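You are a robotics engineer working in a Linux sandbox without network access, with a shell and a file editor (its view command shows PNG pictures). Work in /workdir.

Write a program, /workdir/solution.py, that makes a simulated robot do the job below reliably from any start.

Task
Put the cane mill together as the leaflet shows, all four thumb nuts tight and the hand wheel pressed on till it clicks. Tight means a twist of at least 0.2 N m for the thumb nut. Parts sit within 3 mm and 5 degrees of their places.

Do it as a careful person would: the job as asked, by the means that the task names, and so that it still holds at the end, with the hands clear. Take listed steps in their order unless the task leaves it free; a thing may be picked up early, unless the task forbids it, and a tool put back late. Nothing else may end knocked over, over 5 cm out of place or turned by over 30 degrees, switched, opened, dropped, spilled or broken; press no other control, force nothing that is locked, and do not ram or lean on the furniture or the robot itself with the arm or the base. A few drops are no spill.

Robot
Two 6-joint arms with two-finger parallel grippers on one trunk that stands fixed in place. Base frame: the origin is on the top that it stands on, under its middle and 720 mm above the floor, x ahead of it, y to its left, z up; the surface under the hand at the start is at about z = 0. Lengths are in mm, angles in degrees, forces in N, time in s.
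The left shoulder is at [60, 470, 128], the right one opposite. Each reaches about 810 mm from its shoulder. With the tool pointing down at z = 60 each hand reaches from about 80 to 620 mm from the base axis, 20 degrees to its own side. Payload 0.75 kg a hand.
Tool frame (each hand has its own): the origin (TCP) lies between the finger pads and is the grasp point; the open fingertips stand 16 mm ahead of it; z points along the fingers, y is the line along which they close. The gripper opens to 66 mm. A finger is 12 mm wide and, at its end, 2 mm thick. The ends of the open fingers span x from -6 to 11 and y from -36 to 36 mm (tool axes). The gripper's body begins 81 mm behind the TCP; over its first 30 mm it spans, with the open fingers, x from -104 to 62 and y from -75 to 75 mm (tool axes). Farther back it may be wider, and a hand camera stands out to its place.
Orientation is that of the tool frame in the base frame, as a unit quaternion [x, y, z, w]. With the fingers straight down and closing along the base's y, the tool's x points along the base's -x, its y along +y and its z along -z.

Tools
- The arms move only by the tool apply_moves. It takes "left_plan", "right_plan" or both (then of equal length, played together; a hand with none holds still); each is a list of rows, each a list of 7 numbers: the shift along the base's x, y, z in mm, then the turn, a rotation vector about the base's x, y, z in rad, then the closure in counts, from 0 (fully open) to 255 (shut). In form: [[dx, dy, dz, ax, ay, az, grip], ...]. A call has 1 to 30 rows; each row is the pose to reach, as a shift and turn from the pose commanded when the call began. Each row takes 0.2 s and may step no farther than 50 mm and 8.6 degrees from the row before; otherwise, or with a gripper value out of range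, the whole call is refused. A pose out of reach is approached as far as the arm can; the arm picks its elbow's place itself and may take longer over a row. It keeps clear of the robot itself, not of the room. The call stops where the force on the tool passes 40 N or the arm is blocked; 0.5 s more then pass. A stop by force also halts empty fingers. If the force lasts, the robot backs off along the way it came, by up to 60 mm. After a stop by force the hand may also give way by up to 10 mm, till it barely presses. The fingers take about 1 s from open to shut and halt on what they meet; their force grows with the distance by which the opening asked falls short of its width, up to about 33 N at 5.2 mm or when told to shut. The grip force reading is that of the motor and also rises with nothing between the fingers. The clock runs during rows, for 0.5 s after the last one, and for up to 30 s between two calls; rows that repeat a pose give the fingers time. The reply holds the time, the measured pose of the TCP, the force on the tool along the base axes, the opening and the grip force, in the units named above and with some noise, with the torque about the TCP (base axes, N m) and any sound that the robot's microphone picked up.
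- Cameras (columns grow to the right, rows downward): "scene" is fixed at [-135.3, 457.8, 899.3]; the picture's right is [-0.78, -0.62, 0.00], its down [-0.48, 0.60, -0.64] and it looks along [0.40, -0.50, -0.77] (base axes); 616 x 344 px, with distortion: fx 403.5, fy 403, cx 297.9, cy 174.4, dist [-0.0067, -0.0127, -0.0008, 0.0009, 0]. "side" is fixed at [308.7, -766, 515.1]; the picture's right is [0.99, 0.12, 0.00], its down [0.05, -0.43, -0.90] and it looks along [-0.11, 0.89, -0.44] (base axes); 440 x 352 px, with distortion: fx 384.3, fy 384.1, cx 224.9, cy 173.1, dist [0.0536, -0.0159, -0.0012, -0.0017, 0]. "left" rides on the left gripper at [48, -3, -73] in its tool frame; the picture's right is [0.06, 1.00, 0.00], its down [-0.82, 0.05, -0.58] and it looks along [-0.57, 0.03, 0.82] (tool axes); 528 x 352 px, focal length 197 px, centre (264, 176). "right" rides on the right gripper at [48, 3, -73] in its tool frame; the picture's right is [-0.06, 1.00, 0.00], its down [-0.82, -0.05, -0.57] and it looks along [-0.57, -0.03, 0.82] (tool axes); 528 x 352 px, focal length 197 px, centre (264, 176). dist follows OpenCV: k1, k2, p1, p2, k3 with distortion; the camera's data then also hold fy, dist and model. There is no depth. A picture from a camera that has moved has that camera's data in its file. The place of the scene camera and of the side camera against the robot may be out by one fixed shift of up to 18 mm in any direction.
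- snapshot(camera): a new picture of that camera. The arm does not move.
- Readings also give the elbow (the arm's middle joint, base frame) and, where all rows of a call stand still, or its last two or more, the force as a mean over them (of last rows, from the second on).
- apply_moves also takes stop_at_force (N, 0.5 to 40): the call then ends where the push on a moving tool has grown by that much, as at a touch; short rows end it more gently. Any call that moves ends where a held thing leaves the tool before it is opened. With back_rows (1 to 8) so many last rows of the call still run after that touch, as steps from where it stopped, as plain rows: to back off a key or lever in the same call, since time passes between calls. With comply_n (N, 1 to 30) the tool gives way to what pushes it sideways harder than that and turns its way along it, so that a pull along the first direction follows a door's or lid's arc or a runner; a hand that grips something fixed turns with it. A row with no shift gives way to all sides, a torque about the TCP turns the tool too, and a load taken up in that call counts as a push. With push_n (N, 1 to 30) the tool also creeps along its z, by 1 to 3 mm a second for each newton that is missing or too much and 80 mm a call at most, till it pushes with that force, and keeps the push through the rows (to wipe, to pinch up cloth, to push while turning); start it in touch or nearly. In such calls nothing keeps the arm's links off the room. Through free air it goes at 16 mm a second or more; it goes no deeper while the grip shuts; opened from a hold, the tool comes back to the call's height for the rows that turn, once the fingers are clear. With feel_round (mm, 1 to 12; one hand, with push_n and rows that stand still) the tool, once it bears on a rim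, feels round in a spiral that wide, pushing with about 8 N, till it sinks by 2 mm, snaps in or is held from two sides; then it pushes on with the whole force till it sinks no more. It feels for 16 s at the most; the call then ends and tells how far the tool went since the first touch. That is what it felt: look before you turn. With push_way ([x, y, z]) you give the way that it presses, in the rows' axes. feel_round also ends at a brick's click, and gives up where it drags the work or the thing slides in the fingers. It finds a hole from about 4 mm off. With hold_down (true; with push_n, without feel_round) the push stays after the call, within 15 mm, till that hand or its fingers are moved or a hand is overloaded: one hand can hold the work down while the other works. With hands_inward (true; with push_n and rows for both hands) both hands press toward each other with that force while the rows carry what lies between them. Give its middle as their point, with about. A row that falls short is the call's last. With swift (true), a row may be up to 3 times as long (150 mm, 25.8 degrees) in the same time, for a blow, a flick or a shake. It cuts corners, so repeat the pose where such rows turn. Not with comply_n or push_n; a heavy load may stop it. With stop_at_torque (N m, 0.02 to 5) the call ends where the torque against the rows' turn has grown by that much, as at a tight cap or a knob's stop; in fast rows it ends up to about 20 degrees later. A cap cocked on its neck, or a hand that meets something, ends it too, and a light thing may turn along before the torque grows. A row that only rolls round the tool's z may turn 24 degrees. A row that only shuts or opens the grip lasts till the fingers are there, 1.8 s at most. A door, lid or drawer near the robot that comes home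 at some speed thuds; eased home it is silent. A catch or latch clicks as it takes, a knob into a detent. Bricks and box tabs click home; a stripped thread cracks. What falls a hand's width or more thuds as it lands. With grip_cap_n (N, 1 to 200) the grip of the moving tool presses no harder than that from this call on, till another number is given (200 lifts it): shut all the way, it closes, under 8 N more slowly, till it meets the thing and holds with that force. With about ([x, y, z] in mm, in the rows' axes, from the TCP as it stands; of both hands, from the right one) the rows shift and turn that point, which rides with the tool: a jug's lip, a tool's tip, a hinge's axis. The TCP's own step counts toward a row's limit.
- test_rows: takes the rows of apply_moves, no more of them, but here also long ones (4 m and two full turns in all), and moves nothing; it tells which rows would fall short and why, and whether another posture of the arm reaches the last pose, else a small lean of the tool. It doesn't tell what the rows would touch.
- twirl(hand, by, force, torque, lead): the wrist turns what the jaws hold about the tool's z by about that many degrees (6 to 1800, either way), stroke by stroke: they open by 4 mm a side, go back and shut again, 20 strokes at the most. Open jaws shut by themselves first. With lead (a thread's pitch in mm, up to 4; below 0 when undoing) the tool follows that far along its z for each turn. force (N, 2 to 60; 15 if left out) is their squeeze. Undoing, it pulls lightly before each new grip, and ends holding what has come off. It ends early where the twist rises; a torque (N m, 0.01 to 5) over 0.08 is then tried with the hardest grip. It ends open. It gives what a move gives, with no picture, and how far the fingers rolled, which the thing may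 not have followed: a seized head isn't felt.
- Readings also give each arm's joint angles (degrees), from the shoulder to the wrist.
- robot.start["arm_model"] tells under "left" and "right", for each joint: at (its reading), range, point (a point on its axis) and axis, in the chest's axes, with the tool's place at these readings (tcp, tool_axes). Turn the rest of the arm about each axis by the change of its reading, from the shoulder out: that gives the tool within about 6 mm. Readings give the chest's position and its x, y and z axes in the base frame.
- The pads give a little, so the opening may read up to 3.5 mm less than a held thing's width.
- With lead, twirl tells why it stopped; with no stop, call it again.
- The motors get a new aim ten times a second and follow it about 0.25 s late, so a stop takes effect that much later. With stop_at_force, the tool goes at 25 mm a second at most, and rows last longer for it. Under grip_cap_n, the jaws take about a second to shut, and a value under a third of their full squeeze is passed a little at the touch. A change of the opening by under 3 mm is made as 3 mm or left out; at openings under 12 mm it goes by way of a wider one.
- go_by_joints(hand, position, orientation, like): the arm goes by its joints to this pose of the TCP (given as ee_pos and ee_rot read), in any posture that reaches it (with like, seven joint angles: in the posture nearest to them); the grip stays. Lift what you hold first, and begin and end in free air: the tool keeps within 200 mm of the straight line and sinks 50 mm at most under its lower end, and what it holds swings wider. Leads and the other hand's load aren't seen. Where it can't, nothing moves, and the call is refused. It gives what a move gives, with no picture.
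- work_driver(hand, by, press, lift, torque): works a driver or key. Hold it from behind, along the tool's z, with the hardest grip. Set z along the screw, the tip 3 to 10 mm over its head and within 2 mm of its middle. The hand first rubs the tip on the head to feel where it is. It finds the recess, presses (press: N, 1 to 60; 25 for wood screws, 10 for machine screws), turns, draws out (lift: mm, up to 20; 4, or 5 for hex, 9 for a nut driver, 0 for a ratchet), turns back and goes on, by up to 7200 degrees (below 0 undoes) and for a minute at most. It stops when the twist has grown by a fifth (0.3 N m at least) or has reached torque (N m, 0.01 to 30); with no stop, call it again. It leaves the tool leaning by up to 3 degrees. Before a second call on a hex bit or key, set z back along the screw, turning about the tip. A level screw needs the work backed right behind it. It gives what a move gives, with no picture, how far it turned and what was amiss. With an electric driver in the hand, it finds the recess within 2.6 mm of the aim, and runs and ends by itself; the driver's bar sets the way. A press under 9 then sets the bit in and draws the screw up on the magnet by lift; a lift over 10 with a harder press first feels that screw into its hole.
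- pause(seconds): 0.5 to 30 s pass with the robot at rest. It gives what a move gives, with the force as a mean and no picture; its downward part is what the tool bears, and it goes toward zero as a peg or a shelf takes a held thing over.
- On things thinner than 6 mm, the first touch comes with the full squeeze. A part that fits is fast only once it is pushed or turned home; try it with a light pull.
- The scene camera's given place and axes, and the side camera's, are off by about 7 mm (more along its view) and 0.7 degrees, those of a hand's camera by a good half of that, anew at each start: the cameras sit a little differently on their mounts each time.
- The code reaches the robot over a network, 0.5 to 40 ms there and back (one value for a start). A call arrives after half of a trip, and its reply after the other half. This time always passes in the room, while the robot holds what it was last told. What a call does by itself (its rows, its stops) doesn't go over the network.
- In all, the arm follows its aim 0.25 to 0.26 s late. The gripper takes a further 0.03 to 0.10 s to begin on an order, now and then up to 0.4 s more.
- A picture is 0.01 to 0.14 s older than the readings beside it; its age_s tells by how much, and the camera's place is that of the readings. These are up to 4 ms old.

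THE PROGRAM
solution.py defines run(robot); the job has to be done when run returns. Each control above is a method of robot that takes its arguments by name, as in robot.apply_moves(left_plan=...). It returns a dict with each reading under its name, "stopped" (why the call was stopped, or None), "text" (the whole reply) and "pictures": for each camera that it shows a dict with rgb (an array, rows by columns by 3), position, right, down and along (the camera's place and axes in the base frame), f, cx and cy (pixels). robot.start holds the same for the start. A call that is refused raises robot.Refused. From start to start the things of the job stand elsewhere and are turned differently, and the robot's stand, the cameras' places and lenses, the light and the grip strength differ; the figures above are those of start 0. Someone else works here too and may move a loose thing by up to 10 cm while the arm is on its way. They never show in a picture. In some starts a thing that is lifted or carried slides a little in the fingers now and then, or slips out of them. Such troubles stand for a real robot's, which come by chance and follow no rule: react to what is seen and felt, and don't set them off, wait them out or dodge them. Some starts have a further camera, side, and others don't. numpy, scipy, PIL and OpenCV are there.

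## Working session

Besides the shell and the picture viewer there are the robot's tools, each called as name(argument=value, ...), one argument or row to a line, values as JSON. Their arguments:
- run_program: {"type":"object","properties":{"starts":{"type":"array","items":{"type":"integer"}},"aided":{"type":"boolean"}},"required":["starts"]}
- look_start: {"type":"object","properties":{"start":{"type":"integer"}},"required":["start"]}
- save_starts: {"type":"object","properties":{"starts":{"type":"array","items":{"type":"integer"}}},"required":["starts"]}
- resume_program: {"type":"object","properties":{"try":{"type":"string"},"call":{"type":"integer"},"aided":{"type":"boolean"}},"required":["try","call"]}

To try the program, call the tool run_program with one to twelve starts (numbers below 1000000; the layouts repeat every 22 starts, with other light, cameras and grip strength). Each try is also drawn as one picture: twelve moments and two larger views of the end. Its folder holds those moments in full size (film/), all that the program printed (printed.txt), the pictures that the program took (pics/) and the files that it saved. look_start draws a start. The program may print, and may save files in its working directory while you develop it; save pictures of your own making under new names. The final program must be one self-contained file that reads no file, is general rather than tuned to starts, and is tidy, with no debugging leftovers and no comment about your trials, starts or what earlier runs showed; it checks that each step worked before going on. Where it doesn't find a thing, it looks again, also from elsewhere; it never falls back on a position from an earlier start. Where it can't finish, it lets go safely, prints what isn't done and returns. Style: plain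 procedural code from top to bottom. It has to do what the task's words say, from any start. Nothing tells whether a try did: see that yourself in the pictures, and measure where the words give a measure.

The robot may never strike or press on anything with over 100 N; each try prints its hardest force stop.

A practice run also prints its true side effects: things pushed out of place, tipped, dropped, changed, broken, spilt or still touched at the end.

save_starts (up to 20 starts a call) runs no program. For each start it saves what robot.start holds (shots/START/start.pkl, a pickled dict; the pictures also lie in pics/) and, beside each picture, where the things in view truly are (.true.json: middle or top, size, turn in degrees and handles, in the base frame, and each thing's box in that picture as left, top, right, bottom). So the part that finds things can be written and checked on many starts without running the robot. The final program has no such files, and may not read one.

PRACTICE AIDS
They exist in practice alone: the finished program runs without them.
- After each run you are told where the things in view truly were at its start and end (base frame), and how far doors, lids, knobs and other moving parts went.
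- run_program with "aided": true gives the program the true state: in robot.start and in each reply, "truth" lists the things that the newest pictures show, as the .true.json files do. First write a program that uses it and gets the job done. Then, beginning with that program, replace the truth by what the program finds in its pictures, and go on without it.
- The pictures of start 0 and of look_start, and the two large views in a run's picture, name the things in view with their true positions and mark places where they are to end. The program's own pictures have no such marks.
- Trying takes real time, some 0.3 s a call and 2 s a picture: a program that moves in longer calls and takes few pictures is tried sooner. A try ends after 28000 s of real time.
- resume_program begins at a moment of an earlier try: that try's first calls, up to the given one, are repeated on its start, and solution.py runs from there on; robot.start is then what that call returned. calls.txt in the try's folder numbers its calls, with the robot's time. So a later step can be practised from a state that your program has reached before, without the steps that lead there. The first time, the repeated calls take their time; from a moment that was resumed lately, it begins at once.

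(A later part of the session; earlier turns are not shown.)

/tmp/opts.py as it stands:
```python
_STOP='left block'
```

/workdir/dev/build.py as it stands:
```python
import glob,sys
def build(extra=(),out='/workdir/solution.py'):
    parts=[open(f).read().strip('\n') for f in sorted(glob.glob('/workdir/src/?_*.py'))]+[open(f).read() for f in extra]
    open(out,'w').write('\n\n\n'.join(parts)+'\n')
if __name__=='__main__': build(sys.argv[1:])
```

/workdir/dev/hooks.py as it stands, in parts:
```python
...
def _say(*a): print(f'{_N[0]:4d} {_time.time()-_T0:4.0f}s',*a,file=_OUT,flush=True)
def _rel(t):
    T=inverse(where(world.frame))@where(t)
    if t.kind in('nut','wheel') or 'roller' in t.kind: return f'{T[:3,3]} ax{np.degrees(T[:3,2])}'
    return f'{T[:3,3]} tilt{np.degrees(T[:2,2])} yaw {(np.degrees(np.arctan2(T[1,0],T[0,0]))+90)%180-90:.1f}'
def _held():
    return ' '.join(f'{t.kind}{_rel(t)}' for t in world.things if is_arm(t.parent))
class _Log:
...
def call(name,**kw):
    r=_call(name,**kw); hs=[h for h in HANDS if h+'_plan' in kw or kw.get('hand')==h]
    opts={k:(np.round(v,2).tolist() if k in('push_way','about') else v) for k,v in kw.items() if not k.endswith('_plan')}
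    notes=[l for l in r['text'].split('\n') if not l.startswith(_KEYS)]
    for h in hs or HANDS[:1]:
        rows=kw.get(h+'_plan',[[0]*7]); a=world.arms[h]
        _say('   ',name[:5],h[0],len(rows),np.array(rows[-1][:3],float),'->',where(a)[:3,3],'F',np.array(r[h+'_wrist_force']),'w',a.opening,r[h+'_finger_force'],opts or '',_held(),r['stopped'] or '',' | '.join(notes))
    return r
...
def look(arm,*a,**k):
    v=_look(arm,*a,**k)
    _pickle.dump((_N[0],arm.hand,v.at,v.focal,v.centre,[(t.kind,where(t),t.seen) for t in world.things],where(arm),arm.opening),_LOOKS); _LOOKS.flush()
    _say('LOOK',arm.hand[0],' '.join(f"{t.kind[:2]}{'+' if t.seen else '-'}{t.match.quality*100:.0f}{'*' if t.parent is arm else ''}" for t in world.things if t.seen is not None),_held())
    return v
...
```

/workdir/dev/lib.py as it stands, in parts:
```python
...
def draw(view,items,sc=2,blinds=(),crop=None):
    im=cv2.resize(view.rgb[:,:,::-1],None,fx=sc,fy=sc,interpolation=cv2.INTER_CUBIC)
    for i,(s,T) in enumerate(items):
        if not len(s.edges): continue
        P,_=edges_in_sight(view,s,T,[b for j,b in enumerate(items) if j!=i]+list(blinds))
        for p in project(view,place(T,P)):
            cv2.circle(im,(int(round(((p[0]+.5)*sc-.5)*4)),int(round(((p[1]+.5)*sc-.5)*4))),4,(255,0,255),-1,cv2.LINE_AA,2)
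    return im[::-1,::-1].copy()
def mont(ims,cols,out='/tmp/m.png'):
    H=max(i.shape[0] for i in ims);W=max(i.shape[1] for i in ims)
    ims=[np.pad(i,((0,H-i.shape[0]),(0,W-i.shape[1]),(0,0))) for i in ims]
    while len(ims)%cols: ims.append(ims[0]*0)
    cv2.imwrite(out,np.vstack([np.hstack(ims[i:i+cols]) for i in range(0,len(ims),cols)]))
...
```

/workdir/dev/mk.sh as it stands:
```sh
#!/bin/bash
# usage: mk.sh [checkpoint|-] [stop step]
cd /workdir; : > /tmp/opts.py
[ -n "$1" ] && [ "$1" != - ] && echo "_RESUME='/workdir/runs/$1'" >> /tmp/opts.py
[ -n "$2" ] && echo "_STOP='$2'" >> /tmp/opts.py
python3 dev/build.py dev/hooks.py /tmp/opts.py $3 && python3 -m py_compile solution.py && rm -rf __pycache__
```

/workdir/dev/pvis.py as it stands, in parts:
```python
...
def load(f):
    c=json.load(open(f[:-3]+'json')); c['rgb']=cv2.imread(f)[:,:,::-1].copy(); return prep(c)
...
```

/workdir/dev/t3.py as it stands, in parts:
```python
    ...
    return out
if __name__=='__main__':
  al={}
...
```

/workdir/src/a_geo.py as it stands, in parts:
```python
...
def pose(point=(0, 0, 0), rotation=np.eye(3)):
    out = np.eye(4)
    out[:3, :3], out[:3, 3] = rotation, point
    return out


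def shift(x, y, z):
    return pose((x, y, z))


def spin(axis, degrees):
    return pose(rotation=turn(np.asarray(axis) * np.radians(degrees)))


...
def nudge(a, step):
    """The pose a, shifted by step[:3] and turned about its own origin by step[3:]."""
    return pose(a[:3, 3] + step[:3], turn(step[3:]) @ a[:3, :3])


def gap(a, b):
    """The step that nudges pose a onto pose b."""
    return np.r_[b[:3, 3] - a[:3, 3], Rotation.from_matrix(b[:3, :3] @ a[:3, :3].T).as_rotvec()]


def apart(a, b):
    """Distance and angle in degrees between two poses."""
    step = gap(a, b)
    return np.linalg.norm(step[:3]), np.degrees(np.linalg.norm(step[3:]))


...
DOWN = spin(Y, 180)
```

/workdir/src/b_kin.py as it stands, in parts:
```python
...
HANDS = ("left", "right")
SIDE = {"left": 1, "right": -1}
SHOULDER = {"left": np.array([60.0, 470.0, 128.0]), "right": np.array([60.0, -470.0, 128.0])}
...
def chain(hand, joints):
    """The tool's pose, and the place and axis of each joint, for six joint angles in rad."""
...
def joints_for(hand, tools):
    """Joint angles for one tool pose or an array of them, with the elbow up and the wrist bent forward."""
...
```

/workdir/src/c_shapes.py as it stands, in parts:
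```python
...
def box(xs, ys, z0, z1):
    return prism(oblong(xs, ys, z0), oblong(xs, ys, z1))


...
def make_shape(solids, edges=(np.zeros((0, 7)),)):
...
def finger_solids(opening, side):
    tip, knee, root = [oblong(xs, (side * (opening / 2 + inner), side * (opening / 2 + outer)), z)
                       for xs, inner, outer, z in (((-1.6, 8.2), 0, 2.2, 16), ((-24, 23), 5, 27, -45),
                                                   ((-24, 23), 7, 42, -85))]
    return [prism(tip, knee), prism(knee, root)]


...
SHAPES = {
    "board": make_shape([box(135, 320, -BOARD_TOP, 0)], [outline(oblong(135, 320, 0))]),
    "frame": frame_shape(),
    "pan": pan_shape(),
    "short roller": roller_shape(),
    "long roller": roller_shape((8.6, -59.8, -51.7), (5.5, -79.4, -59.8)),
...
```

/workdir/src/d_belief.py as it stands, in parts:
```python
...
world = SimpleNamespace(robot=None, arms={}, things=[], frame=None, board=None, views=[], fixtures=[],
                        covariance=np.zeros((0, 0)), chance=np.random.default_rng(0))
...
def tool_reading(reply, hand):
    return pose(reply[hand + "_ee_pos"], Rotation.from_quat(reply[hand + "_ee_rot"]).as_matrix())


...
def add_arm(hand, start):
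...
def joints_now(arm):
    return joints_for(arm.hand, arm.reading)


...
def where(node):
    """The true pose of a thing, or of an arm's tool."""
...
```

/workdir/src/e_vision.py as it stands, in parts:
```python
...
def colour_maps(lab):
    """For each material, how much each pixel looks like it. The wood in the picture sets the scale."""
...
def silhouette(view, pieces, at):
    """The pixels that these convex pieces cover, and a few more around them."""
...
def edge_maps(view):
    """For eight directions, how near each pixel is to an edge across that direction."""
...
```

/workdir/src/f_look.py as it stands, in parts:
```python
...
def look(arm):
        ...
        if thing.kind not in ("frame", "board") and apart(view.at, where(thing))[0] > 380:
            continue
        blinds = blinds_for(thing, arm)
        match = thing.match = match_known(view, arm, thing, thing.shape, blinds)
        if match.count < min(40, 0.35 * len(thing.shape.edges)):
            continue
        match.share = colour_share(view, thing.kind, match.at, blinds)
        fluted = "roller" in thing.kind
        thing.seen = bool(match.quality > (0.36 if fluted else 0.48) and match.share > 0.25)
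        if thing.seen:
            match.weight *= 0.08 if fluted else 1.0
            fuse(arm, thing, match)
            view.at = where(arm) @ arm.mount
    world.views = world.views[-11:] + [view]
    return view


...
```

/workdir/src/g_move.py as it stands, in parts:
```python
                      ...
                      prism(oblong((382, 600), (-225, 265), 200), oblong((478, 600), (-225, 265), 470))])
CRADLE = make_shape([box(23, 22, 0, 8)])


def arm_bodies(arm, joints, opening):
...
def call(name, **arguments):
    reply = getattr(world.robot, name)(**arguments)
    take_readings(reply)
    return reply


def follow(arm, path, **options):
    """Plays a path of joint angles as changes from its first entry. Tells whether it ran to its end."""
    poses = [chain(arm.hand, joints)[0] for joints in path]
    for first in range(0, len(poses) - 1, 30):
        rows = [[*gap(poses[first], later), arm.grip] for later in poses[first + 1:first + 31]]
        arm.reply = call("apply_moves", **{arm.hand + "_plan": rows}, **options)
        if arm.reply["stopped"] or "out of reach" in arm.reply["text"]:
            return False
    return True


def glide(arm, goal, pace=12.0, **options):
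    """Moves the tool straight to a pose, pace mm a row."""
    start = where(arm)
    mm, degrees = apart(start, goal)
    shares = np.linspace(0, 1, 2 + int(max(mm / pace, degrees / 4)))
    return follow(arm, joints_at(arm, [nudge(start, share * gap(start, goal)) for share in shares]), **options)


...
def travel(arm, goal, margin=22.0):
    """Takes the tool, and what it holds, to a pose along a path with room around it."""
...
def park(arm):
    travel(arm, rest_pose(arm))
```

```bash
cd /workdir && python3 - <<'E'
p='/workdir/src/g_move.py'; s=open(p).read()
old=s[s.index('def follow('):s.index('def glide(')]
new='''def friction_play(arm):
    """How far each joint's aim has to lead before the joint follows."""
    reach = np.linalg.norm((arm.reading[:3, 3] - SHOULDER[arm.hand])[:2])
    return PLAY_SCALE * np.radians([0.35, reach / 600, 0.45, 0.12, 0.12, 0.3])


def follow(arm, path, **options):
    """Plays joint angles from the present ones on, leading the friction. Tells whether it ran to its end."""
    play, before, leads = friction_play(arm), joints_now(arm), [arm.lead]
    for change in np.diff(path, axis=0):
        leads.append(np.clip(leads[-1] + LEAD_GAIN * change, -play, play))
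    poses = [chain(arm.hand, joints + lead)[0] for joints, lead in zip(path, leads)]
    for first in range(0, len(poses) - 1, 30):
        rows = [[*gap(poses[first], later), arm.grip] for later in poses[first + 1:first + 31]]
        arm.reply = call("apply_moves", **{arm.hand + "_plan": rows}, **options)
        if arm.reply["stopped"] or "out of reach" in arm.reply["text"]:
            return False
    arm.lead = np.clip(leads[-1] + path[-1] - path[0] + before - joints_now(arm), -play, play)
    return True


'''
s=s.replace(old,new); s=s.replace("CRADLE = make_shape([box(23, 22, 0, 8)])\n","CRADLE = make_shape([box(23, 22, 0, 8)])\nPLAY_SCALE, LEAD_GAIN = 1.0, 3.0\n")
open(p,'w').write(s)
p='/workdir/src/d_belief.py'; s=open(p).read()
s=s.replace('grip=0,\n','grip=0, lead=np.zeros(6),\n'); open(p,'w').write(s)
E
cat > /tmp/x1.py <<'E'
def run(robot):
    global PLAY_SCALE,LEAD_GAIN
    world.robot=robot; np.set_printoptions(precision=1,suppress=True,linewidth=170)
    for h in HANDS: add_arm(h,robot.start)
    for arm in world.arms.values():
        T=where(arm); glide(arm,pose([240,T[1,3],max(250,T[2,3])],T[:3,:3]),25)
    for arm in world.arms.values(): park(arm)
    arm=world.arms['left']
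    for G in (shift(260,0,220)@spin(Z,-30)@DOWN, shift(200,240,120)@DOWN):
        travel(arm,G)
        for PLAY_SCALE,LEAD_GAIN in ((0,0),(0.7,1.5),(0.7,4),(1,1.5),(1,4),(1,10)):
            rng=np.random.default_rng(1); first=[];its=[]
            for i in range(14):
                goal=shift(*rng.normal(0,1.5,2),(i%2)*rng.uniform(8,40))@G
                glide(arm,goal); first.append(gap(goal,where(arm))[:3]); n=0
                while apart(goal,where(arm))[0]>1 and n<10: glide(arm,goal); n+=1
                its.append(n)
            print(PLAY_SCALE,LEAD_GAIN,'first rms',np.sqrt(np.mean(np.square(first),0)),'its',np.mean(its).round(1),max(its))
    park(arm)
E
python3 dev/build.py /tmp/x1.py
```

```text
(no output)
```

run_program(
  starts=[1],
)

```text
start 1: the program ran to its end; ended at 745 s after 876 calls; force stops 0; side effects: none; picture: runs/015_start1/film.png
truly, at the start (base frame, mm): cane mill frame middle [254.0, -5.0, 93.0], turned -88.0 degrees; short roller middle [92.0, 217.0, 35.0], turned 2.0 degrees; long roller middle [166.0, 218.0, 35.0], turned 2.0 degrees; juice pan middle [279.0, 156.0, 24.0], turned -88.0 degrees; nylon block middle [279.0, 286.0, 33.0], turned -88.0 degrees; brass saddle middle [289.0, -156.0, 24.0], turned -88.0 degrees; nylon block middle [281.0, 231.0, 33.0], turned -88.0 degrees; brass saddle middle [154.0, -160.0, 24.0], turned -88.0 degrees; mill cover middle [295.0, -259.0, 23.0], turned -88.0 degrees; thumb nut middle [109.0, 80.0, 20.0], turned -88.0 degrees; thumb nut middle [111.0, 20.0, 20.0], turned -88.0 degrees; thumb nut middle [113.0, -39.0, 20.0], turned -88.0 degrees; thumb nut middle [115.0, -99.0, 20.0], turned -88.0 degrees; hand wheel middle [152.0, -265.0, 41.0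], turned -88.0 degrees; cane mill leaflet middle [502.0, -3.0, 333.0], turned -93.0 degrees; cane mill board middle [209.0, -6.0, 12.0], turned -88.0 degrees
truly, at the end (base frame, mm): cane mill frame middle [254.0, -5.0, 93.0], turned -88.0 degrees; short roller middle [92.0, 217.0, 35.0], turned 2.0 degrees; long roller middle [166.0, 218.0, 35.0], turned 2.0 degrees; juice pan middle [279.0, 156.0, 24.0], turned -88.0 degrees; nylon block middle [279.0, 286.0, 33.0], turned -88.0 degrees; brass saddle middle [289.0, -156.0, 24.0], turned -88.0 degrees; nylon block middle [281.0, 231.0, 33.0], turned -88.0 degrees; brass saddle middle [154.0, -160.0, 24.0], turned -88.0 degrees; mill cover middle [295.0, -259.0, 23.0], turned -88.0 degrees; thumb nut middle [109.0, 80.0, 20.0], turned -88.0 degrees; thumb nut middle [111.0, 20.0, 20.0], turned -88.0 degrees; thumb nut middle [113.0, -39.0, 20.0], turned -88.0 degrees; thumb nut middle [115.0, -99.0, 20.0], turned -88.0 degrees; hand wheel middle [152.0, -265.0, 41.0], turned -88.0 degrees; cane mill board middle [209.0, -6.0, 12.0], turned -88.0 degrees
0 0 first rms [1.9 2.  7. ] its 7.2 10
0.7 1.5 first rms [ 1.5  1.6 11. ] its 4.7 10
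0.7 4 first rms [1.4 1.4 4. ] its 5.8 10
1 1.5 first rms [1.5 1.4 4.1] its 6.4 10
1 4 first rms [1.2 2.3 4.9] its 6.0 10
1 10 first rms [1.1 1.6 4.9] its 4.5 10
0 0 first rms [2.2 2.4 7.2] its 3.0 9
0.7 1.5 first rms [1.  0.6 2.5] its 2.9 5
0.7 4 first rms [0.5 1.1 2.1] its 3.0 6
1 1.5 first rms [0.9 0.8 1.1] its 2.8 8
1 4 first rms [0.9 1.  0.9] its 2.1 4
1 10 first rms [0.9 0.8 0.7] its 1.6 3
```

```bash
cd /workdir && cat > /tmp/x1.py <<'E'
def run(robot):
    global PLAY_SCALE,LEAD_GAIN
    world.robot=robot; np.set_printoptions(precision=2,suppress=True,linewidth=170); LEAD_GAIN=10
    for h in HANDS: add_arm(h,robot.start)
    cmd={h:world.arms[h].reading.copy() for h in HANDS}; rec=[]
    am=robot.apply_moves
    class R:
        def apply_moves(s,**kw):
            r=am(**kw)
            for h in HANDS:
                if h+'_plan' in kw:
                    cmd[h]=nudge(cmd[h],np.array(kw[h+'_plan'][-1][:6])); rec.append((h,joints_for(h,cmd[h]),joints_for(h,tool_reading(r,h)),tag[0]))
            return r
    world.robot=R(); tag=[-1]
    for arm in world.arms.values():
        T=where(arm); glide(arm,pose([240,T[1,3],max(250,T[2,3])],T[:3,:3]),25)
    for arm in world.arms.values(): park(arm)
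    for h in HANDS:
      arm=world.arms[h]; s=SIDE[h]
      for k,G in enumerate((shift(260,0,220)@spin(Z,-30*s)@DOWN, shift(260,-40*s,215)@spin(Z,-30*s)@spin(X,-20*s)@DOWN, shift(240,100*s,220)@DOWN, shift(200,240*s,120)@DOWN)):
        tag[0]=-1; travel(arm,G); tag[0]=k
        rng=np.random.default_rng(1)
        for i in range(30):
            glide(arm,shift(*rng.normal(0,5,2),rng.uniform(0,40))@G)
      tag[0]=-1; park(arm)
    import pickle; pickle.dump(rec,open('rec.pkl','wb'))
E
python3 dev/build.py /tmp/x1.py
cat > /tmp/a3.py <<'E'
import pickle,numpy as np,sys
np.set_printoptions(precision=2,suppress=True,linewidth=170)
rec=pickle.load(open(sys.argv[1]+'/rec.pkl','rb'))
for h in('left','right'):
  for k in range(4):
    R=[r for r in rec if r[0]==h and r[3]==k]; C=np.degrees([r[1] for r in R]); M=np.degrees([r[2] for r in R])
    d=np.diff(M,axis=0); lag=(C-M)[1:]; out=[]
    for j in range(6):
        m=abs(d[:,j])>0.3
        A=np.c_[np.sign(d[m,j]),np.ones(m.sum())]; c=np.linalg.lstsq(A,lag[m,j],rcond=None)[0]; out.append([*c,np.std(lag[m,j]-A@c)])
    out=np.array(out); print(h,k,'q',M.mean(0)[1:3].round(),'h',out[:,0],'mid',out[:,1],'sd',out[:,2])
E
```

```text
(no output)
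```

run_program(
  starts=[1],
)

```text
start 1: the program ran to its end; ended at 246 s after 254 calls; force stops 0; side effects: none; picture: runs/016_start1/film.png
truly, at the start (base frame, mm): cane mill frame middle [254.0, -5.0, 93.0], turned -88.0 degrees; short roller middle [92.0, 217.0, 35.0], turned 2.0 degrees; long roller middle [166.0, 218.0, 35.0], turned 2.0 degrees; juice pan middle [279.0, 156.0, 24.0], turned -88.0 degrees; nylon block middle [279.0, 286.0, 33.0], turned -88.0 degrees; brass saddle middle [289.0, -156.0, 24.0], turned -88.0 degrees; nylon block middle [281.0, 231.0, 33.0], turned -88.0 degrees; brass saddle middle [154.0, -160.0, 24.0], turned -88.0 degrees; mill cover middle [295.0, -259.0, 23.0], turned -88.0 degrees; thumb nut middle [109.0, 80.0, 20.0], turned -88.0 degrees; thumb nut middle [111.0, 20.0, 20.0], turned -88.0 degrees; thumb nut middle [113.0, -39.0, 20.0], turned -88.0 degrees; thumb nut middle [115.0, -99.0, 20.0], turned -88.0 degrees; hand wheel middle [152.0, -265.0, 41.0], turned -88.0 degrees; cane mill leaflet middle [502.0, -3.0, 333.0], turned -93.0 degrees; cane mill board middle [209.0, -6.0, 12.0], turned -88.0 degrees
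truly, at the end (base frame, mm): cane mill frame middle [254.0, -5.0, 93.0], turned -88.0 degrees; short roller middle [92.0, 217.0, 35.0], turned 2.0 degrees; long roller middle [166.0, 218.0, 35.0], turned 2.0 degrees; juice pan middle [279.0, 156.0, 24.0], turned -88.0 degrees; nylon block middle [279.0, 286.0, 33.0], turned -88.0 degrees; brass saddle middle [289.0, -156.0, 24.0], turned -88.0 degrees; nylon block middle [281.0, 231.0, 33.0], turned -88.0 degrees; brass saddle middle [154.0, -160.0, 24.0], turned -88.0 degrees; mill cover middle [295.0, -259.0, 23.0], turned -88.0 degrees; thumb nut middle [109.0, 80.0, 20.0], turned -88.0 degrees; thumb nut middle [111.0, 20.0, 20.0], turned -88.0 degrees; thumb nut middle [113.0, -39.0, 20.0], turned -88.0 degrees; thumb nut middle [115.0, -99.0, 20.0], turned -88.0 degrees; hand wheel middle [152.0, -265.0, 41.0], turned -88.0 degrees; cane mill board middle [209.0, -6.0, 12.0], turned -88.0 degrees
```

```bash
cd /workdir && python3 /tmp/a3.py runs/016_start1
```

```text
left 0 q [40. 26.] h [0.25 1.06 1.22 0.07 0.57 0.24] mid [-0.02  0.28 -2.3   0.21  1.12  0.11] sd [0.11 0.88 1.47 0.1  0.86 0.14]
left 1 q [35. 39.] h [0.25 0.83 0.71 0.14 0.23 0.25] mid [-0.09  0.04 -1.52  0.11  0.79  0.03] sd [0.09 0.51 0.64 0.09 0.4  0.16]
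left 2 q [10. 74.] h [0.25 0.67 0.47 0.02 0.16 0.21] mid [ 0.14  0.05 -0.66 -0.28  0.18  0.12] sd [0.13 0.18 0.28 0.11 0.23 0.16]
left 3 q [-15. 122.] h [ 0.28  0.44  0.43 -0.01  0.13  0.18] mid [ 0.28  0.83 -0.59  0.01 -0.29  0.34] sd [0.17 0.14 0.15 0.   0.15 0.28]
right 0 q [40. 25.] h [ 0.28  0.44  0.01 -0.24 -0.04  0.3 ] mid [ 0.15 -0.89  0.91 -0.24 -0.44  0.04] sd [0.12 0.86 1.63 0.05 0.74 0.13]
right 1 q [36. 37.] h [0.25 1.04 0.81 0.02 0.28 0.32] mid [ 0.11  0.04 -0.92 -0.32  0.46 -0.22] sd [0.09 0.37 0.91 0.12 0.52 0.21]
right 2 q [11. 73.] h [ 0.3   0.67  0.52 -0.03  0.18  0.28] mid [-0.19  0.08  0.16  0.29 -0.37 -0.12] sd [0.1  0.17 0.26 0.08 0.23 0.18]
right 3 q [-15. 122.] h [ 0.31  0.43  0.41 -0.04  0.17  0.21] mid [-0.21  1.33 -0.01  0.17 -0.96 -0.2 ] sd [0.21 0.17 0.17 0.1  0.17 0.21]
```

```bash
cd /workdir && python3 - <<'E'
p='/workdir/src/g_move.py'; s=open(p).read()
s=s.replace("PLAY_SCALE, LEAD_GAIN = 1.0, 3.0\n","").replace("LEAD_GAIN * change","10 * change").replace("PLAY_SCALE * np.radians([0.35, reach / 600, 0.45, 0.12, 0.12, 0.3])","np.radians([0.3, reach / 600, 0.2 + reach / 1200, 0.05, 0.17, 0.25])")
open(p,'w').write(s)
E
cat > dev/see.py <<'E'
# see.py run call,call,... [cols] [scale] [crop] : overlay of what was believed after these looks
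from lib import *
def looks(run):
    out={}
    with open(f'/workdir/runs/{run}/looks.pkl','rb') as f:
        while True:
            try: r=pickle.load(f); out[r[0]]=r
            except Exception: return out
def pic(run,n,h):
    fs=sorted(glob.glob(f'/workdir/runs/{run}/pics/*_{h}.png'),key=lambda f:abs(int(os.path.basename(f).split('_')[0])-n-1))
    return cv2.imread(fs[0])[:,:,::-1].copy()
def view_of(run,rec):
    n,h,at,f,c,things,tool,opening=rec[:8]; rgb=pic(run,n,h)
    lab=cv2.cvtColor(cv2.GaussianBlur(rgb.astype("f4"),(0,0),0.6)/255,cv2.COLOR_RGB2Lab); w=lab*np.float32([1,1.3,1.3])
    v=SimpleNamespace(at=at,focal=f,centre=c,size=np.array(rgb.shape[1::-1]),rgb=rgb,lab=lab,colours=colour_maps(lab),dx=cv2.Scharr(w,-1,1,0,scale=1/32),dy=cv2.Scharr(w,-1,0,1,scale=1/32))
    v.edge_maps=edge_maps(v); v.fingers=silhouette(v,[p for _,p in finger_solids(opening,-1)+finger_solids(opening,1)],tool)
    return v
if __name__=='__main__':
    run=sys.argv[1]; L=looks(run); ims=[]; a=sys.argv[3:]+[None]*4; sc=float(a[1] or 1.5)
    for n in sys.argv[2].split(','):
        plain=n.endswith('p'); n=int(n.rstrip('p')); n=min(L,key=lambda k:abs(k-n)); v=view_of(run,L[n])
        im=draw(v,[] if plain else [(SHAPES[k],T) for k,T,_ in L[n][5]],sc)
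        if a[2]: x0,y0,x1,y1=[int(float(t)*sc) for t in a[2].split(',')]; im=im[y0:y1,x0:x1].copy()
        cv2.putText(im,str(n),(4,16),0,0.6,(0,255,255),2); ims.append(im)
    if os.path.exists('/tmp/m.png'): os.remove('/tmp/m.png')
    mont(ims,int(a[0] or 2))
E
python3 dev/see.py 014_start0 133,138,76,123 2 1.4
```

```text
(no output)
```

View /tmp/m.png

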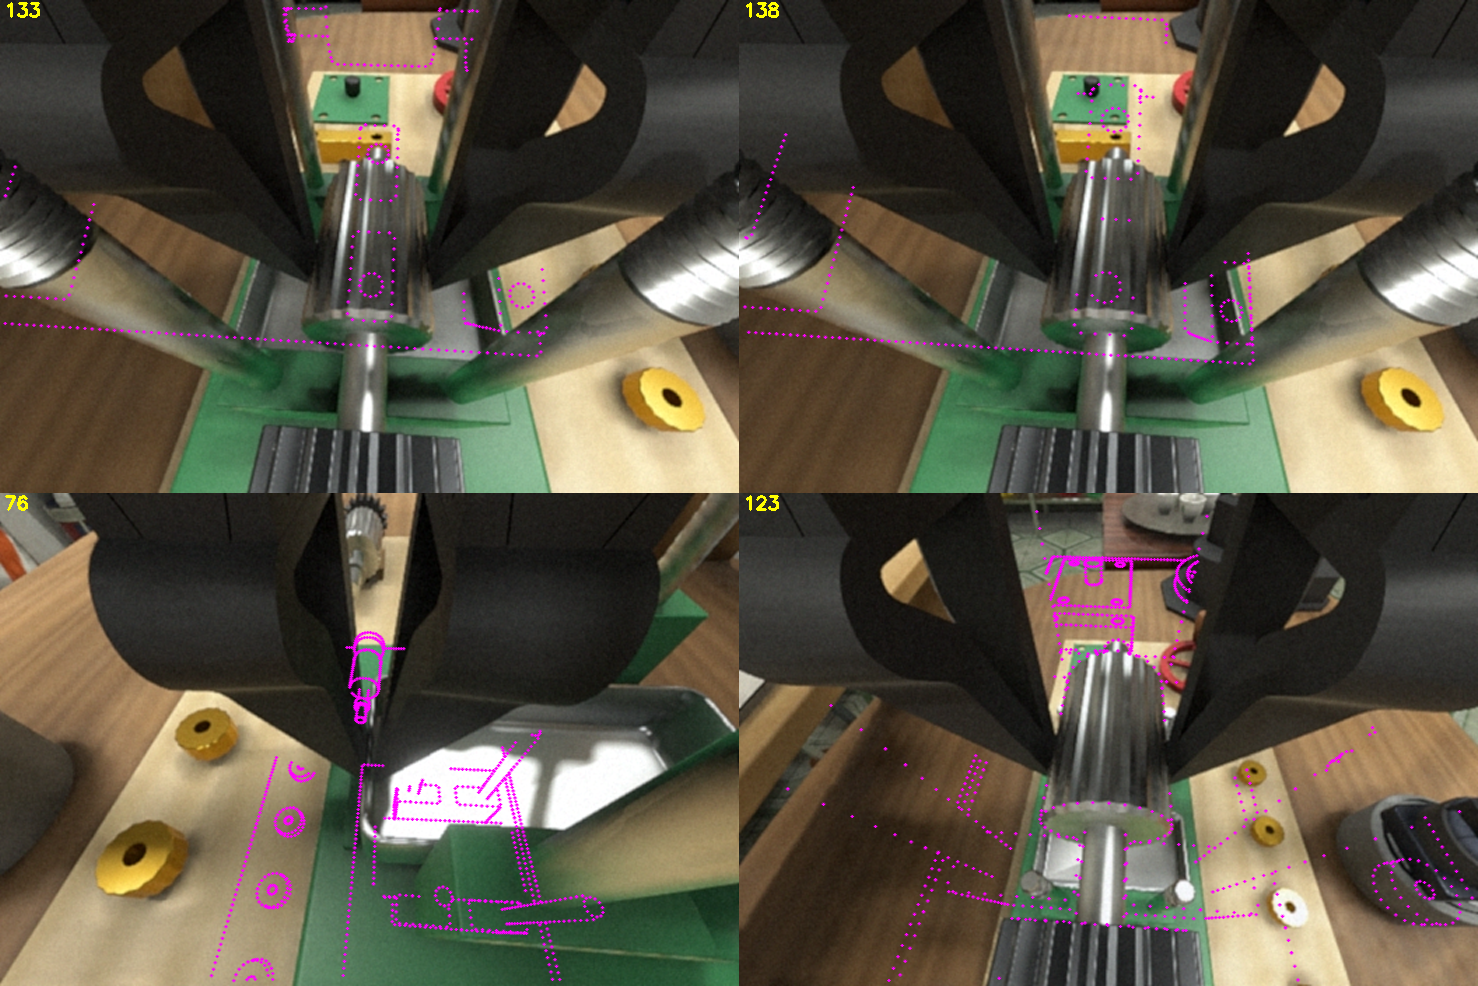

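```bash
cd /workdir && python3 - <<'E'
p='dev/hooks.py'; s=open(p).read()
s=s.replace("where(arm),arm.opening),_LOOKS)","where(arm),arm.opening,cv2.imencode('.png',v.rgb)[1]),_LOOKS)")
s=s.replace("""{t.match.quality*100:.0f}{'*'""","""{t.match.quality*100:.0f}{'' if t.seen else '/%.0f'%(t.match.share*100)}{'*'""")
open(p,'w').write(s)
p='dev/see.py'; s=open(p).read()
s=s.replace("rgb=pic(run,n,h)","rgb=cv2.imdecode(rec[8],1)"); open(p,'w').write(s)
E
ls runs/014_start0/pics | grep left.png | tail -8; python3 - <<'E'
import sys; sys.path.insert(0,'/workdir/dev')
from lib import *
fs=sorted(glob.glob('/workdir/runs/014_start0/pics/*_left.png'))[-2:]
ims=[]
for f in fs:
    rgb=cv2.imread(f)[:,:,::-1].copy(); lab=cv2.cvtColor(cv2.GaussianBlur(rgb.astype("f4"),(0,0),0.6)/255,cv2.COLOR_RGB2Lab)
    c=colour_maps(lab); ims+= [rgb[::-1,::-1,::-1], np.repeat((c['nylon']*255).astype('u1')[::-1,::-1,None],3,2)]
mont(ims,2)
E
```

```text
107_left.png
115_left.png
137_left.png
143_left.png
148_left.png
152_left.png
154_left.png
159_left.png
```

View /tmp/m.png

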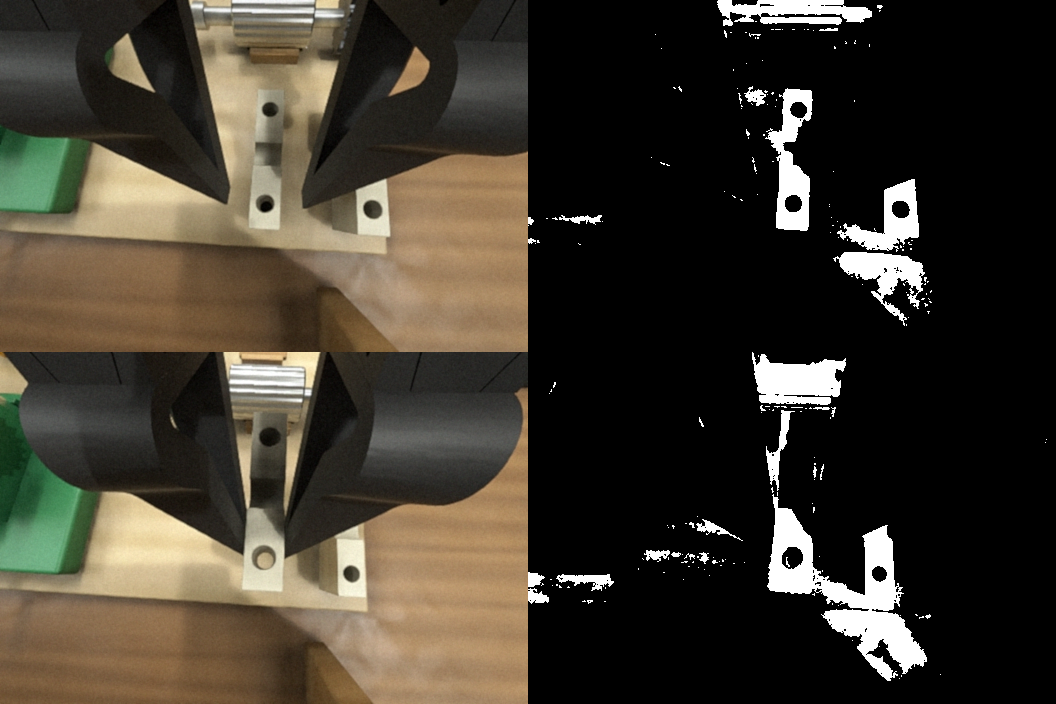

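```bash
cd /workdir && python3 - <<'E'
p='src/f_look.py'; s=open(p).read()
s=s.replace("""thing.seen = bool(match.quality > (0.36 if fluted else 0.48) and match.share > 0.25)""","""coloured = match.share > 0.25 or thing.parent is arm
        thing.seen = bool(match.quality > (0.64 if not coloured else 0.36 if fluted else 0.48))""")
open(p,'w').write(s)
E
cat > dev/tr.py <<'E'
# tr.py run [from to [level]] : level 0 events, 1 +looks, 2 all
import sys,re
run=sys.argv[1]; a=sys.argv[2:]+[None]*3; lo,hi,lv=int(a[0] or 0),int(a[1] or 99999),int(a[2] or 0)
for l in open(f'/workdir/runs/{run}/trace.txt'):
    l=l.rstrip(); m=re.match(r' *(\d+) +(\d+)s (.*)',l)
    if m:
        if not lo<=int(m[1])<=hi: continue
        b=m[3]
        if b.startswith('    ') and lv<2 and '!' not in b: continue
        if b.startswith(('LOOK','SEARCH')) and lv<1: continue
        l=m[1]+(' '+m[2]+'s' if b.startswith(('STEP','END')) else '')+' '+b
    print(re.sub(r'\[ ','[',re.sub(r' +',' ',l)).replace('. ',' ').replace('.]',']').replace('-0 ','0 ')[:330])
E
python3 - <<'E'
p='/workdir/dev/hooks.py'; s=open(p).read()
s=s.replace("""r['stopped'] or '',' | '.join(notes))""","""'!' if r['stopped'] or notes else '',r['stopped'] or '',' | '.join(notes))""")
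s=s.replace("""_say('   ',name[:5],h[0],len(rows),np.array(rows[-1][:3],float),'->',where(a)[:3,3],'F',np.array(r[h+'_wrist_force']),'w',a.opening,r[h+'_finger_force'],opts or '',_held(),""","""_say('   ',name[:5] if name!='apply_moves' else '',h[0],len(rows),np.array(rows[-1][:3],float),'F',np.round(r[h+'_wrist_force']).astype(int),'w',a.opening,opts or '',_held() or where(a)[:3,3],""")
s=s.replace("f'{t.kind}{_rel(t)}'","f'{t.kind[:2]}{_rel(t)}'").replace("tilt{","t{").replace(" yaw {"," y{")
open(p,'w').write(s)
E
dev/mk.sh -
```

```text
(no output)
```

run_program(
  starts=[0],
)

```text
start 0: the program ran to its end; ended at 332 s after 239 calls; force stops 0; side effects: none; picture: runs/017_start0/film.png
truly, at the start (base frame, mm): cane mill frame middle [266.0, -3.0, 93.0], turned -94.0 degrees; short roller middle [127.0, 234.0, 35.0], turned -4.0 degrees; long roller middle [201.0, 227.0, 35.0], turned -4.0 degrees; juice pan middle [307.0, 155.0, 24.0], turned -94.0 degrees; nylon block middle [321.0, 284.0, 33.0], turned -94.0 degrees; brass saddle middle [286.0, -157.0, 24.0], turned -94.0 degrees; nylon block middle [317.0, 229.0, 33.0], turned -94.0 degrees; brass saddle middle [152.0, -148.0, 24.0], turned -94.0 degrees; mill cover middle [283.0, -260.0, 23.0], turned -94.0 degrees; thumb nut middle [131.0, 96.0, 20.0], turned -94.0 degrees; thumb nut middle [127.0, 36.0, 20.0], turned -94.0 degrees; thumb nut middle [123.0, -24.0, 20.0], turned -94.0 degrees; thumb nut middle [119.0, -84.0, 20.0], turned -94.0 degrees; hand wheel middle [140.0, -252.0, 41.0], turned -94.0 degrees; cane mill leaflet middle [497.0, 23.0, 333.0], turned -88.0 degrees; cane mill board middle [222.0, 0.0, 12.0], turned -94.0 degrees
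truly, at the end (base frame, mm): cane mill frame middle [266.0, -3.0, 93.0], turned -94.0 degrees; short roller middle [267.0, 2.0, 86.0], turned -4.0 degrees; long roller middle [267.0, -11.0, 125.0], turned -3.0 degrees; juice pan middle [267.0, -2.0, 44.0], turned -93.0 degrees; nylon block middle [269.0, 37.0, 108.0], turned -93.0 degrees; brass saddle middle [286.0, -159.0, 24.0], turned -90.0 degrees; nylon block middle [255.0, -135.0, 33.0], turned -90.0 degrees; brass saddle middle [152.0, -148.0, 24.0], turned -94.0 degrees; mill cover middle [283.0, -260.0, 23.0], turned -94.0 degrees; thumb nut middle [131.0, 96.0, 20.0], turned -94.0 degrees; thumb nut middle [127.0, 36.0, 20.0], turned -94.0 degrees; thumb nut middle [123.0, -24.0, 20.0], turned -94.0 degrees; thumb nut middle [119.0, -84.0, 20.0], turned -94.0 degrees; hand wheel middle [140.0, -252.0, 41.0], turned -94.0 degrees; cane mill board middle [222.0, 0.0, 12.0], turned -94.0 degrees; cane mill leaflet middle [497.0, 23.0, 333.0], turned -88.0 degrees
  assemble()
    ~~~~~~~~^^
  File "solution.py", line 1219, in assemble
    fit(step)
    ~~~^^^^^^
  File "solution.py", line 1277, in fit
    return _fit(step,*a)
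  File "solution.py", line 1175, in fit
    if not pick_up(thing, plan):
           ~~~~~~~^^^^^^^^^^^^^
  File "solution.py", line 1262, in g
    t=_time.time(); r=f(*a,**k); _say(name.upper(),f'{_time.time()-t:.1f}s',show(r,a)); return r
                      ~^^^^^^^^
  File "solution.py", line 1098, in pick_up
    arm, grip = plan.arm, plan.grip
                ^^^^^^^^
AttributeError: 'NoneType' object has no attribute 'arm'
```

```bash
cd /workdir && python3 dev/tr.py 017_start0
```

```text
30 62s STEP juice pan
43 PICK_UP 11.6s True pan left cost 5.8 grip 0.0 z[0.1 0 -57.3] goal [270.1 1.2 31.8] slip [0.2 0.1 -1.2 0.9 4.1 0.3]
81 LET_GO 3.3s pan True [1.7 3 19.4] t[1.2 -3.4] y0.4 frame [269.9 0.5 12.2]
81 97s STEP short roller
92 PICK_UP 7.8s True short roller left cost 2.9 grip 0.0 z[0.1 -0.1 -57.3] goal [269.7 0.6 87.2] slip [-0.9 0.1 -2.5 0 -0.1 -0.2]
127 LET_GO 2.2s short roller True [0.1 -0.3 76.3] ax[0.2 57.3 0.2] frame [269.9 1.1 12 ]
127 122s STEP right block
139 PICK_UP 6.9s True block left cost 7.3 grip 2.0 z[23.4 -1.3 -52.3] goal [267.4 -38.9 90.9] slip [0.8 -2.2 -1.1 3.4 0.7 0.7]
154 l 3 [0 0 0] F [3 -4 8] w 14.9 {'push_n': 6, 'push_way': [-0.01, 0.01, -1.0], 'feel_round': 4} bl[0.5 -41.7 162.1] t[-1.7 1.3] y0.6 ! the left tool went since the first touch: [-1.2, 2.0, -0.4]
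158 l 3 [1.6 -2.8 31.5] F [-2 12 -6] w 26.9 [269.8 -43.1 242.4] ! heard: thud
160 LET_GO 3.4s block False [-9.5 -43.2 156.7] t[-0.2 0.9] y-0.0 frame [269.9 1.1 11.9]
160 156s STEP left block
176 PICK_UP 7.5s True block left cost 1.6 grip 0.5 z[8.1 -0.4 -56.7] goal [272.1 40.9 90.9] slip [-0.1 0.3 -1.6 -0.4 -1.5 0 ]
200 LET_GO 2.6s block True [0.6 40.3 77.6] t[-1.1 -0.8] y0.3 frame [269.9 1.2 11.8]
200 184s STEP long roller
212 PICK_UP 6.7s True long roller left cost 1.1 grip 0.0 z[10 -0.5 -56.4] goal [269.8 1.1 128.8] slip [-1.1 0.1 0.9 0.1 -1 0.3]
239 LET_GO 2.3s long roller True [0.3 0.8 117 ] ax[-1.4 57.1 4 ] frame [269.9 1.3 11.8]
239 206s STEP left saddle
239 PLAN_STOPOVER 7.3s None
239 Traceback (most recent call last):
 File "solution.py", line 1287, in run
 else: _run(robot)
 ~~~~^^^^^^^
 File "solution.py", line 1213, in run
 assemble()
 ~~~~~~~~^^
 File "solution.py", line 1219, in assemble
 fit(step)
 ~~~^^^^^^
 File "solution.py", line 1277, in fit
 return _fit(step,*a)
 File "solution.py", line 1175, in fit
 if not pick_up(thing, plan):
 ~~~~~~~^^^^^^^^^^^^^
 File "solution.py", line 1262, in g
 t=_time.time(); r=f(*a,**k); _say(name.upper(),f'{_time.time()-t:.1f}s',show(r,a)); return r
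 ~^^^^^^^^
 File "solution.py", line 1098, in pick_up
 arm, grip = plan.arm, plan.grip
 ^^^^^^^^
AttributeError: 'NoneType' object has no attribute 'arm'

239 213s END
```

```bash
cd /workdir && python3 dev/tr.py 017_start0 140 156 2;  python3 dev/tr.py 017_start0 177 200 2; python3 dev/see.py 017_start0 143,147,155,182,186,196 3 1
```

```text
140 l 22 [-56.9 -274.4 118.7] F [-3 13 -6] w 14.9 bl[2.1 -41.1 170.9] t[-0.2 -0.9] y0.5
141 LOOK l fr+75 bo+81 co+76 sa+80 sh+53 bl+67* bl[2.7 -40.6 171.7] t[-0.7 -1.1] y0.5
142 l 1 [1.8 4.2 -1.7] F [4 -13 3] w 14.9 bl[0.5 -42.9 162.8] t[0.1 -0.5] y0.1
143 l 1 [-0.4 3.3 5.2] F [4 -15 4] w 14.9 bl[-0.8 -39.8 164.6] t[0.5 -0.1] y-0.0
144 l 1 [-3.6 -3.3 8.2] F [3 -8 0] w 14.9 bl[0 -40.1 168.1] t[0.1 0.2] y0.0
145 LOOK l fr+74 bo+82 co+77 sa+78 sh+52 bl+68* bl[0 -41.1 168.4] t[0.1 0.3] y-0.0
146 l 1 [-0.5 2.7 -9.6] F [4 -13 3] w 14.9 bl[-0.2 -37.8 163.4] t[0 -0.2] y-0.1
147 l 1 [0.4 -3.9 -10.6] F [-3 10 -5] w 14.9 bl[-0.7 -37.4 163.6] t[0.1 -0.3] y0.1
148 l 1 [0.7 -2.4 1.5] F [-2 13 -5] w 14.9 bl[0.6 -40.1 164.1] t[0.1 -0.1] y0.2
149 l 1 [-1.8 4.1 10.5] F [3 -7 1] w 14.9 bl[0.6 -39.2 165.1] t[-0.2 -0.5] y0.2
150 l 1 [4.1 1.5 -0.2] F [3 -14 4] w 14.9 bl[-1.1 -41.6 164.6] t[0.1 0.2] y-0.2
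151 l 1 [0.9 2.2 0.2] F [4 -13 2] w 14.9 bl[0.2 -39.6 163.7] t[0.1 0.2] y-0.1
152 l 1 [-3.9 -5.4 -10.5] F [-1 8 -2] w 14.9 bl[0.1 -38.7 164.8] t[-0.1 -0.3] y0.1
153 l 1 [3.8 -0.5 0.4] F [-4 12 -6] w 14.9 bl[0.3 -41 165.1] t[-0.1 0 ] y0.1
154 l 3 [0 0 0] F [3 -4 8] w 14.9 {'push_n': 6, 'push_way': [-0.01, 0.01, -1.0], 'feel_round': 4} bl[0.5 -41.7 162.1] t[-1.7 1.3] y0.6 ! the left tool went since the first touch: [-1.2, 2.0, -0.4]
155 LOOK l fr+71 bo+82 co+76 sa+79 sh+48 bl+67* bl[0.7 -41.7 162.4] t[-1.5 1.2] y0.5
156 l 1 [0 0 0] F [2 0 3] w 27.1 bl[-9.5 -43.2 156.7] t[-0.2 0.9] y-0.0
 File "solution.py", line 1287, in run
 else: _run(robot)
 ~~~~^^^^^^^
 File "solution.py", line 1213, in run
 assemble()
 ~~~~~~~~^^
 File "solution.py", line 1219, in assemble
 fit(step)
 ~~~^^^^^^
 File "solution.py", line 1277, in fit
 return _fit(step,*a)
 File "solution.py", line 1175, in fit
 if not pick_up(thing, plan):
 ~~~~~~~^^^^^^^^^^^^^
 File "solution.py", line 1262, in g
 t=_time.time(); r=f(*a,**k); _say(name.upper(),f'{_time.time()-t:.1f}s',show(r,a)); return r
 ~^^^^^^^^
 File "solution.py", line 1098, in pick_up
 arm, grip = plan.arm, plan.grip
 ^^^^^^^^
AttributeError: 'NoneType' object has no attribute 'arm'

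177 l 20 [-54.7 -250.8 121.3] F [-2 7 -3] w 15.1 bl[0.6 38.3 173.3] t[-0.2 -0.8] y0.3
178 LOOK l fr+68 bo+76 sa+76 sh+61 lo+44 bl-39/38 bl+65* bl[1.2 38.4 174 ] t[-0.9 -0.5] y0.2
179 l 1 [1.4 5.1 -5.3] F [2 -8 3] w 15.1 bl[-0.9 37.6 161.9] t[0.3 -0.5] y0.1
180 l 1 [1.1 2.9 6.1] F [3 -9 2] w 15.1 bl[0.4 39 164.7] t[0 -0.1] y-0.0
181 l 1 [0.4 -1.7 8.7] F [0 -2 -4] w 15.1 bl[0.8 39.4 169.6] t[0 0.2] y-0.1
182 l 1 [-5 0.3 -6.2] F [5 -10 3] w 15.1 bl[1 40 170.6] t[-0.1 0.6] y0.0
183 l 1 [0.8 -4.9 -6.6] F [-1 6 -2] w 15.1 bl[0.1 39.1 171 ] t[-0.4 0.5] y-0.2
184 l 1 [4.1 2.3 -2.9] F [-3 7 -3] w 15.1 bl[-1.1 40 167.8] t[0 -0.1] y-0.1
185 LOOK l fr+66 bo+76 sa+76 sh+62 lo+48 bl-37/37 bl+64* bl[-1.4 39.7 167.6] t[-0.3 0 ] y-0.1
186 l 1 [0.6 2.7 -8.8] F [-1 -1 2] w 15.1 bl[-1.3 40.7 162.5] t[0 -0.5] y-0.2
187 l 1 [1.7 -1.5 16 ] F [0 -1 -2] w 15.1 bl[1.8 39.8 162.8] t[0.2 0.2] y0.2
188 l 1 [-4.3 -0.3 4.6] F [2 -3 -2] w 15.1 bl[2.2 39.8 166.4] t[0 0.2] y0.3
189 l 1 [-2.6 1.7 -5.1] F [4 -9 2] w 15.1 bl[0.8 40.2 166.4] t[0.1 0.2] y-0.0
190 l 1 [-0.5 -1.2 -6.7] F [3 -5 2] w 15.1 bl[0.5 41 164.3] t[-0.3 -0.2] y-0.0
191 l 1 [4.8 -1.8 -1 ] F [-3 8 -4] w 15.1 bl[0.6 40.9 164.5] t[-0.3 -0.1] y-0.0
192 l 1 [-0.4 -0.8 0.6] F [-3 8 -5] w 15.1 bl[-0.7 38.6 164.7] t[0.4 0.1] y-0.1
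193 l 1 [-4.9 3 6.8] F [4 -9 2] w 15.1 bl[-0.6 38.5 164.7] t[0.4 0.1] y-0.1
194 l 3 [0 0 0] F [4 -6 0] w 15.1 {'push_n': 6, 'push_way': [-0.01, 0.0, -1.0], 'feel_round': 4} bl[-0.5 40.1 91.5] t[-0.3 1 ] y-0.3
195 LOOK l fr+68 sa+49 sa+62 sh+69 lo+53 bl+64* bl[0 39.9 91.6] t[-0.7 1.2] y-0.3
196 l 1 [0 0 -0] F [2 -4 1] w 27.3 bl[-0.4 41.2 91.7] t[-0.8 1 ] y-0.1
197 l 2 [1.4 -2.5 20.7] F [0 2 -3] w 27.3 [256.4 42.6 157.3]
198 l 2 [3.5 1.1 27.1] F [0 -1 -4] w 27.3 [256.2 41.3 178.9]
199 l 5 [1.5 -0.8 49.3] F [-3 8 -4] w 27.3 [256.7 40.3 238.8]
200 LOOK l fr+67 bo+81 sa+76 nu+72 sh+59 lo+45 bl-37/41 bl+73
200 LET_GO 2.6s block True [0.6 40.3 77.6] t[-1.1 -0.8] y0.3 frame [269.9 1.2 11.8]
200 184s STEP long roller
 File "solution.py", line 1287, in run
 else: _run(robot)
 ~~~~^^^^^^^
 File "solution.py", line 1213, in run
 assemble()
 ~~~~~~~~^^
 File "solution.py", line 1219, in assemble
 fit(step)
 ~~~^^^^^^
 File "solution.py", line 1277, in fit
 return _fit(step,*a)
 File "solution.py", line 1175, in fit
 if not pick_up(thing, plan):
 ~~~~~~~^^^^^^^^^^^^^
 File "solution.py", line 1262, in g
 t=_time.time(); r=f(*a,**k); _say(name.upper(),f'{_time.time()-t:.1f}s',show(r,a)); return r
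 ~^^^^^^^^
 File "solution.py", line 1098, in pick_up
 arm, grip = plan.arm, plan.grip
 ^^^^^^^^
AttributeError: 'NoneType' object has no attribute 'arm'
```

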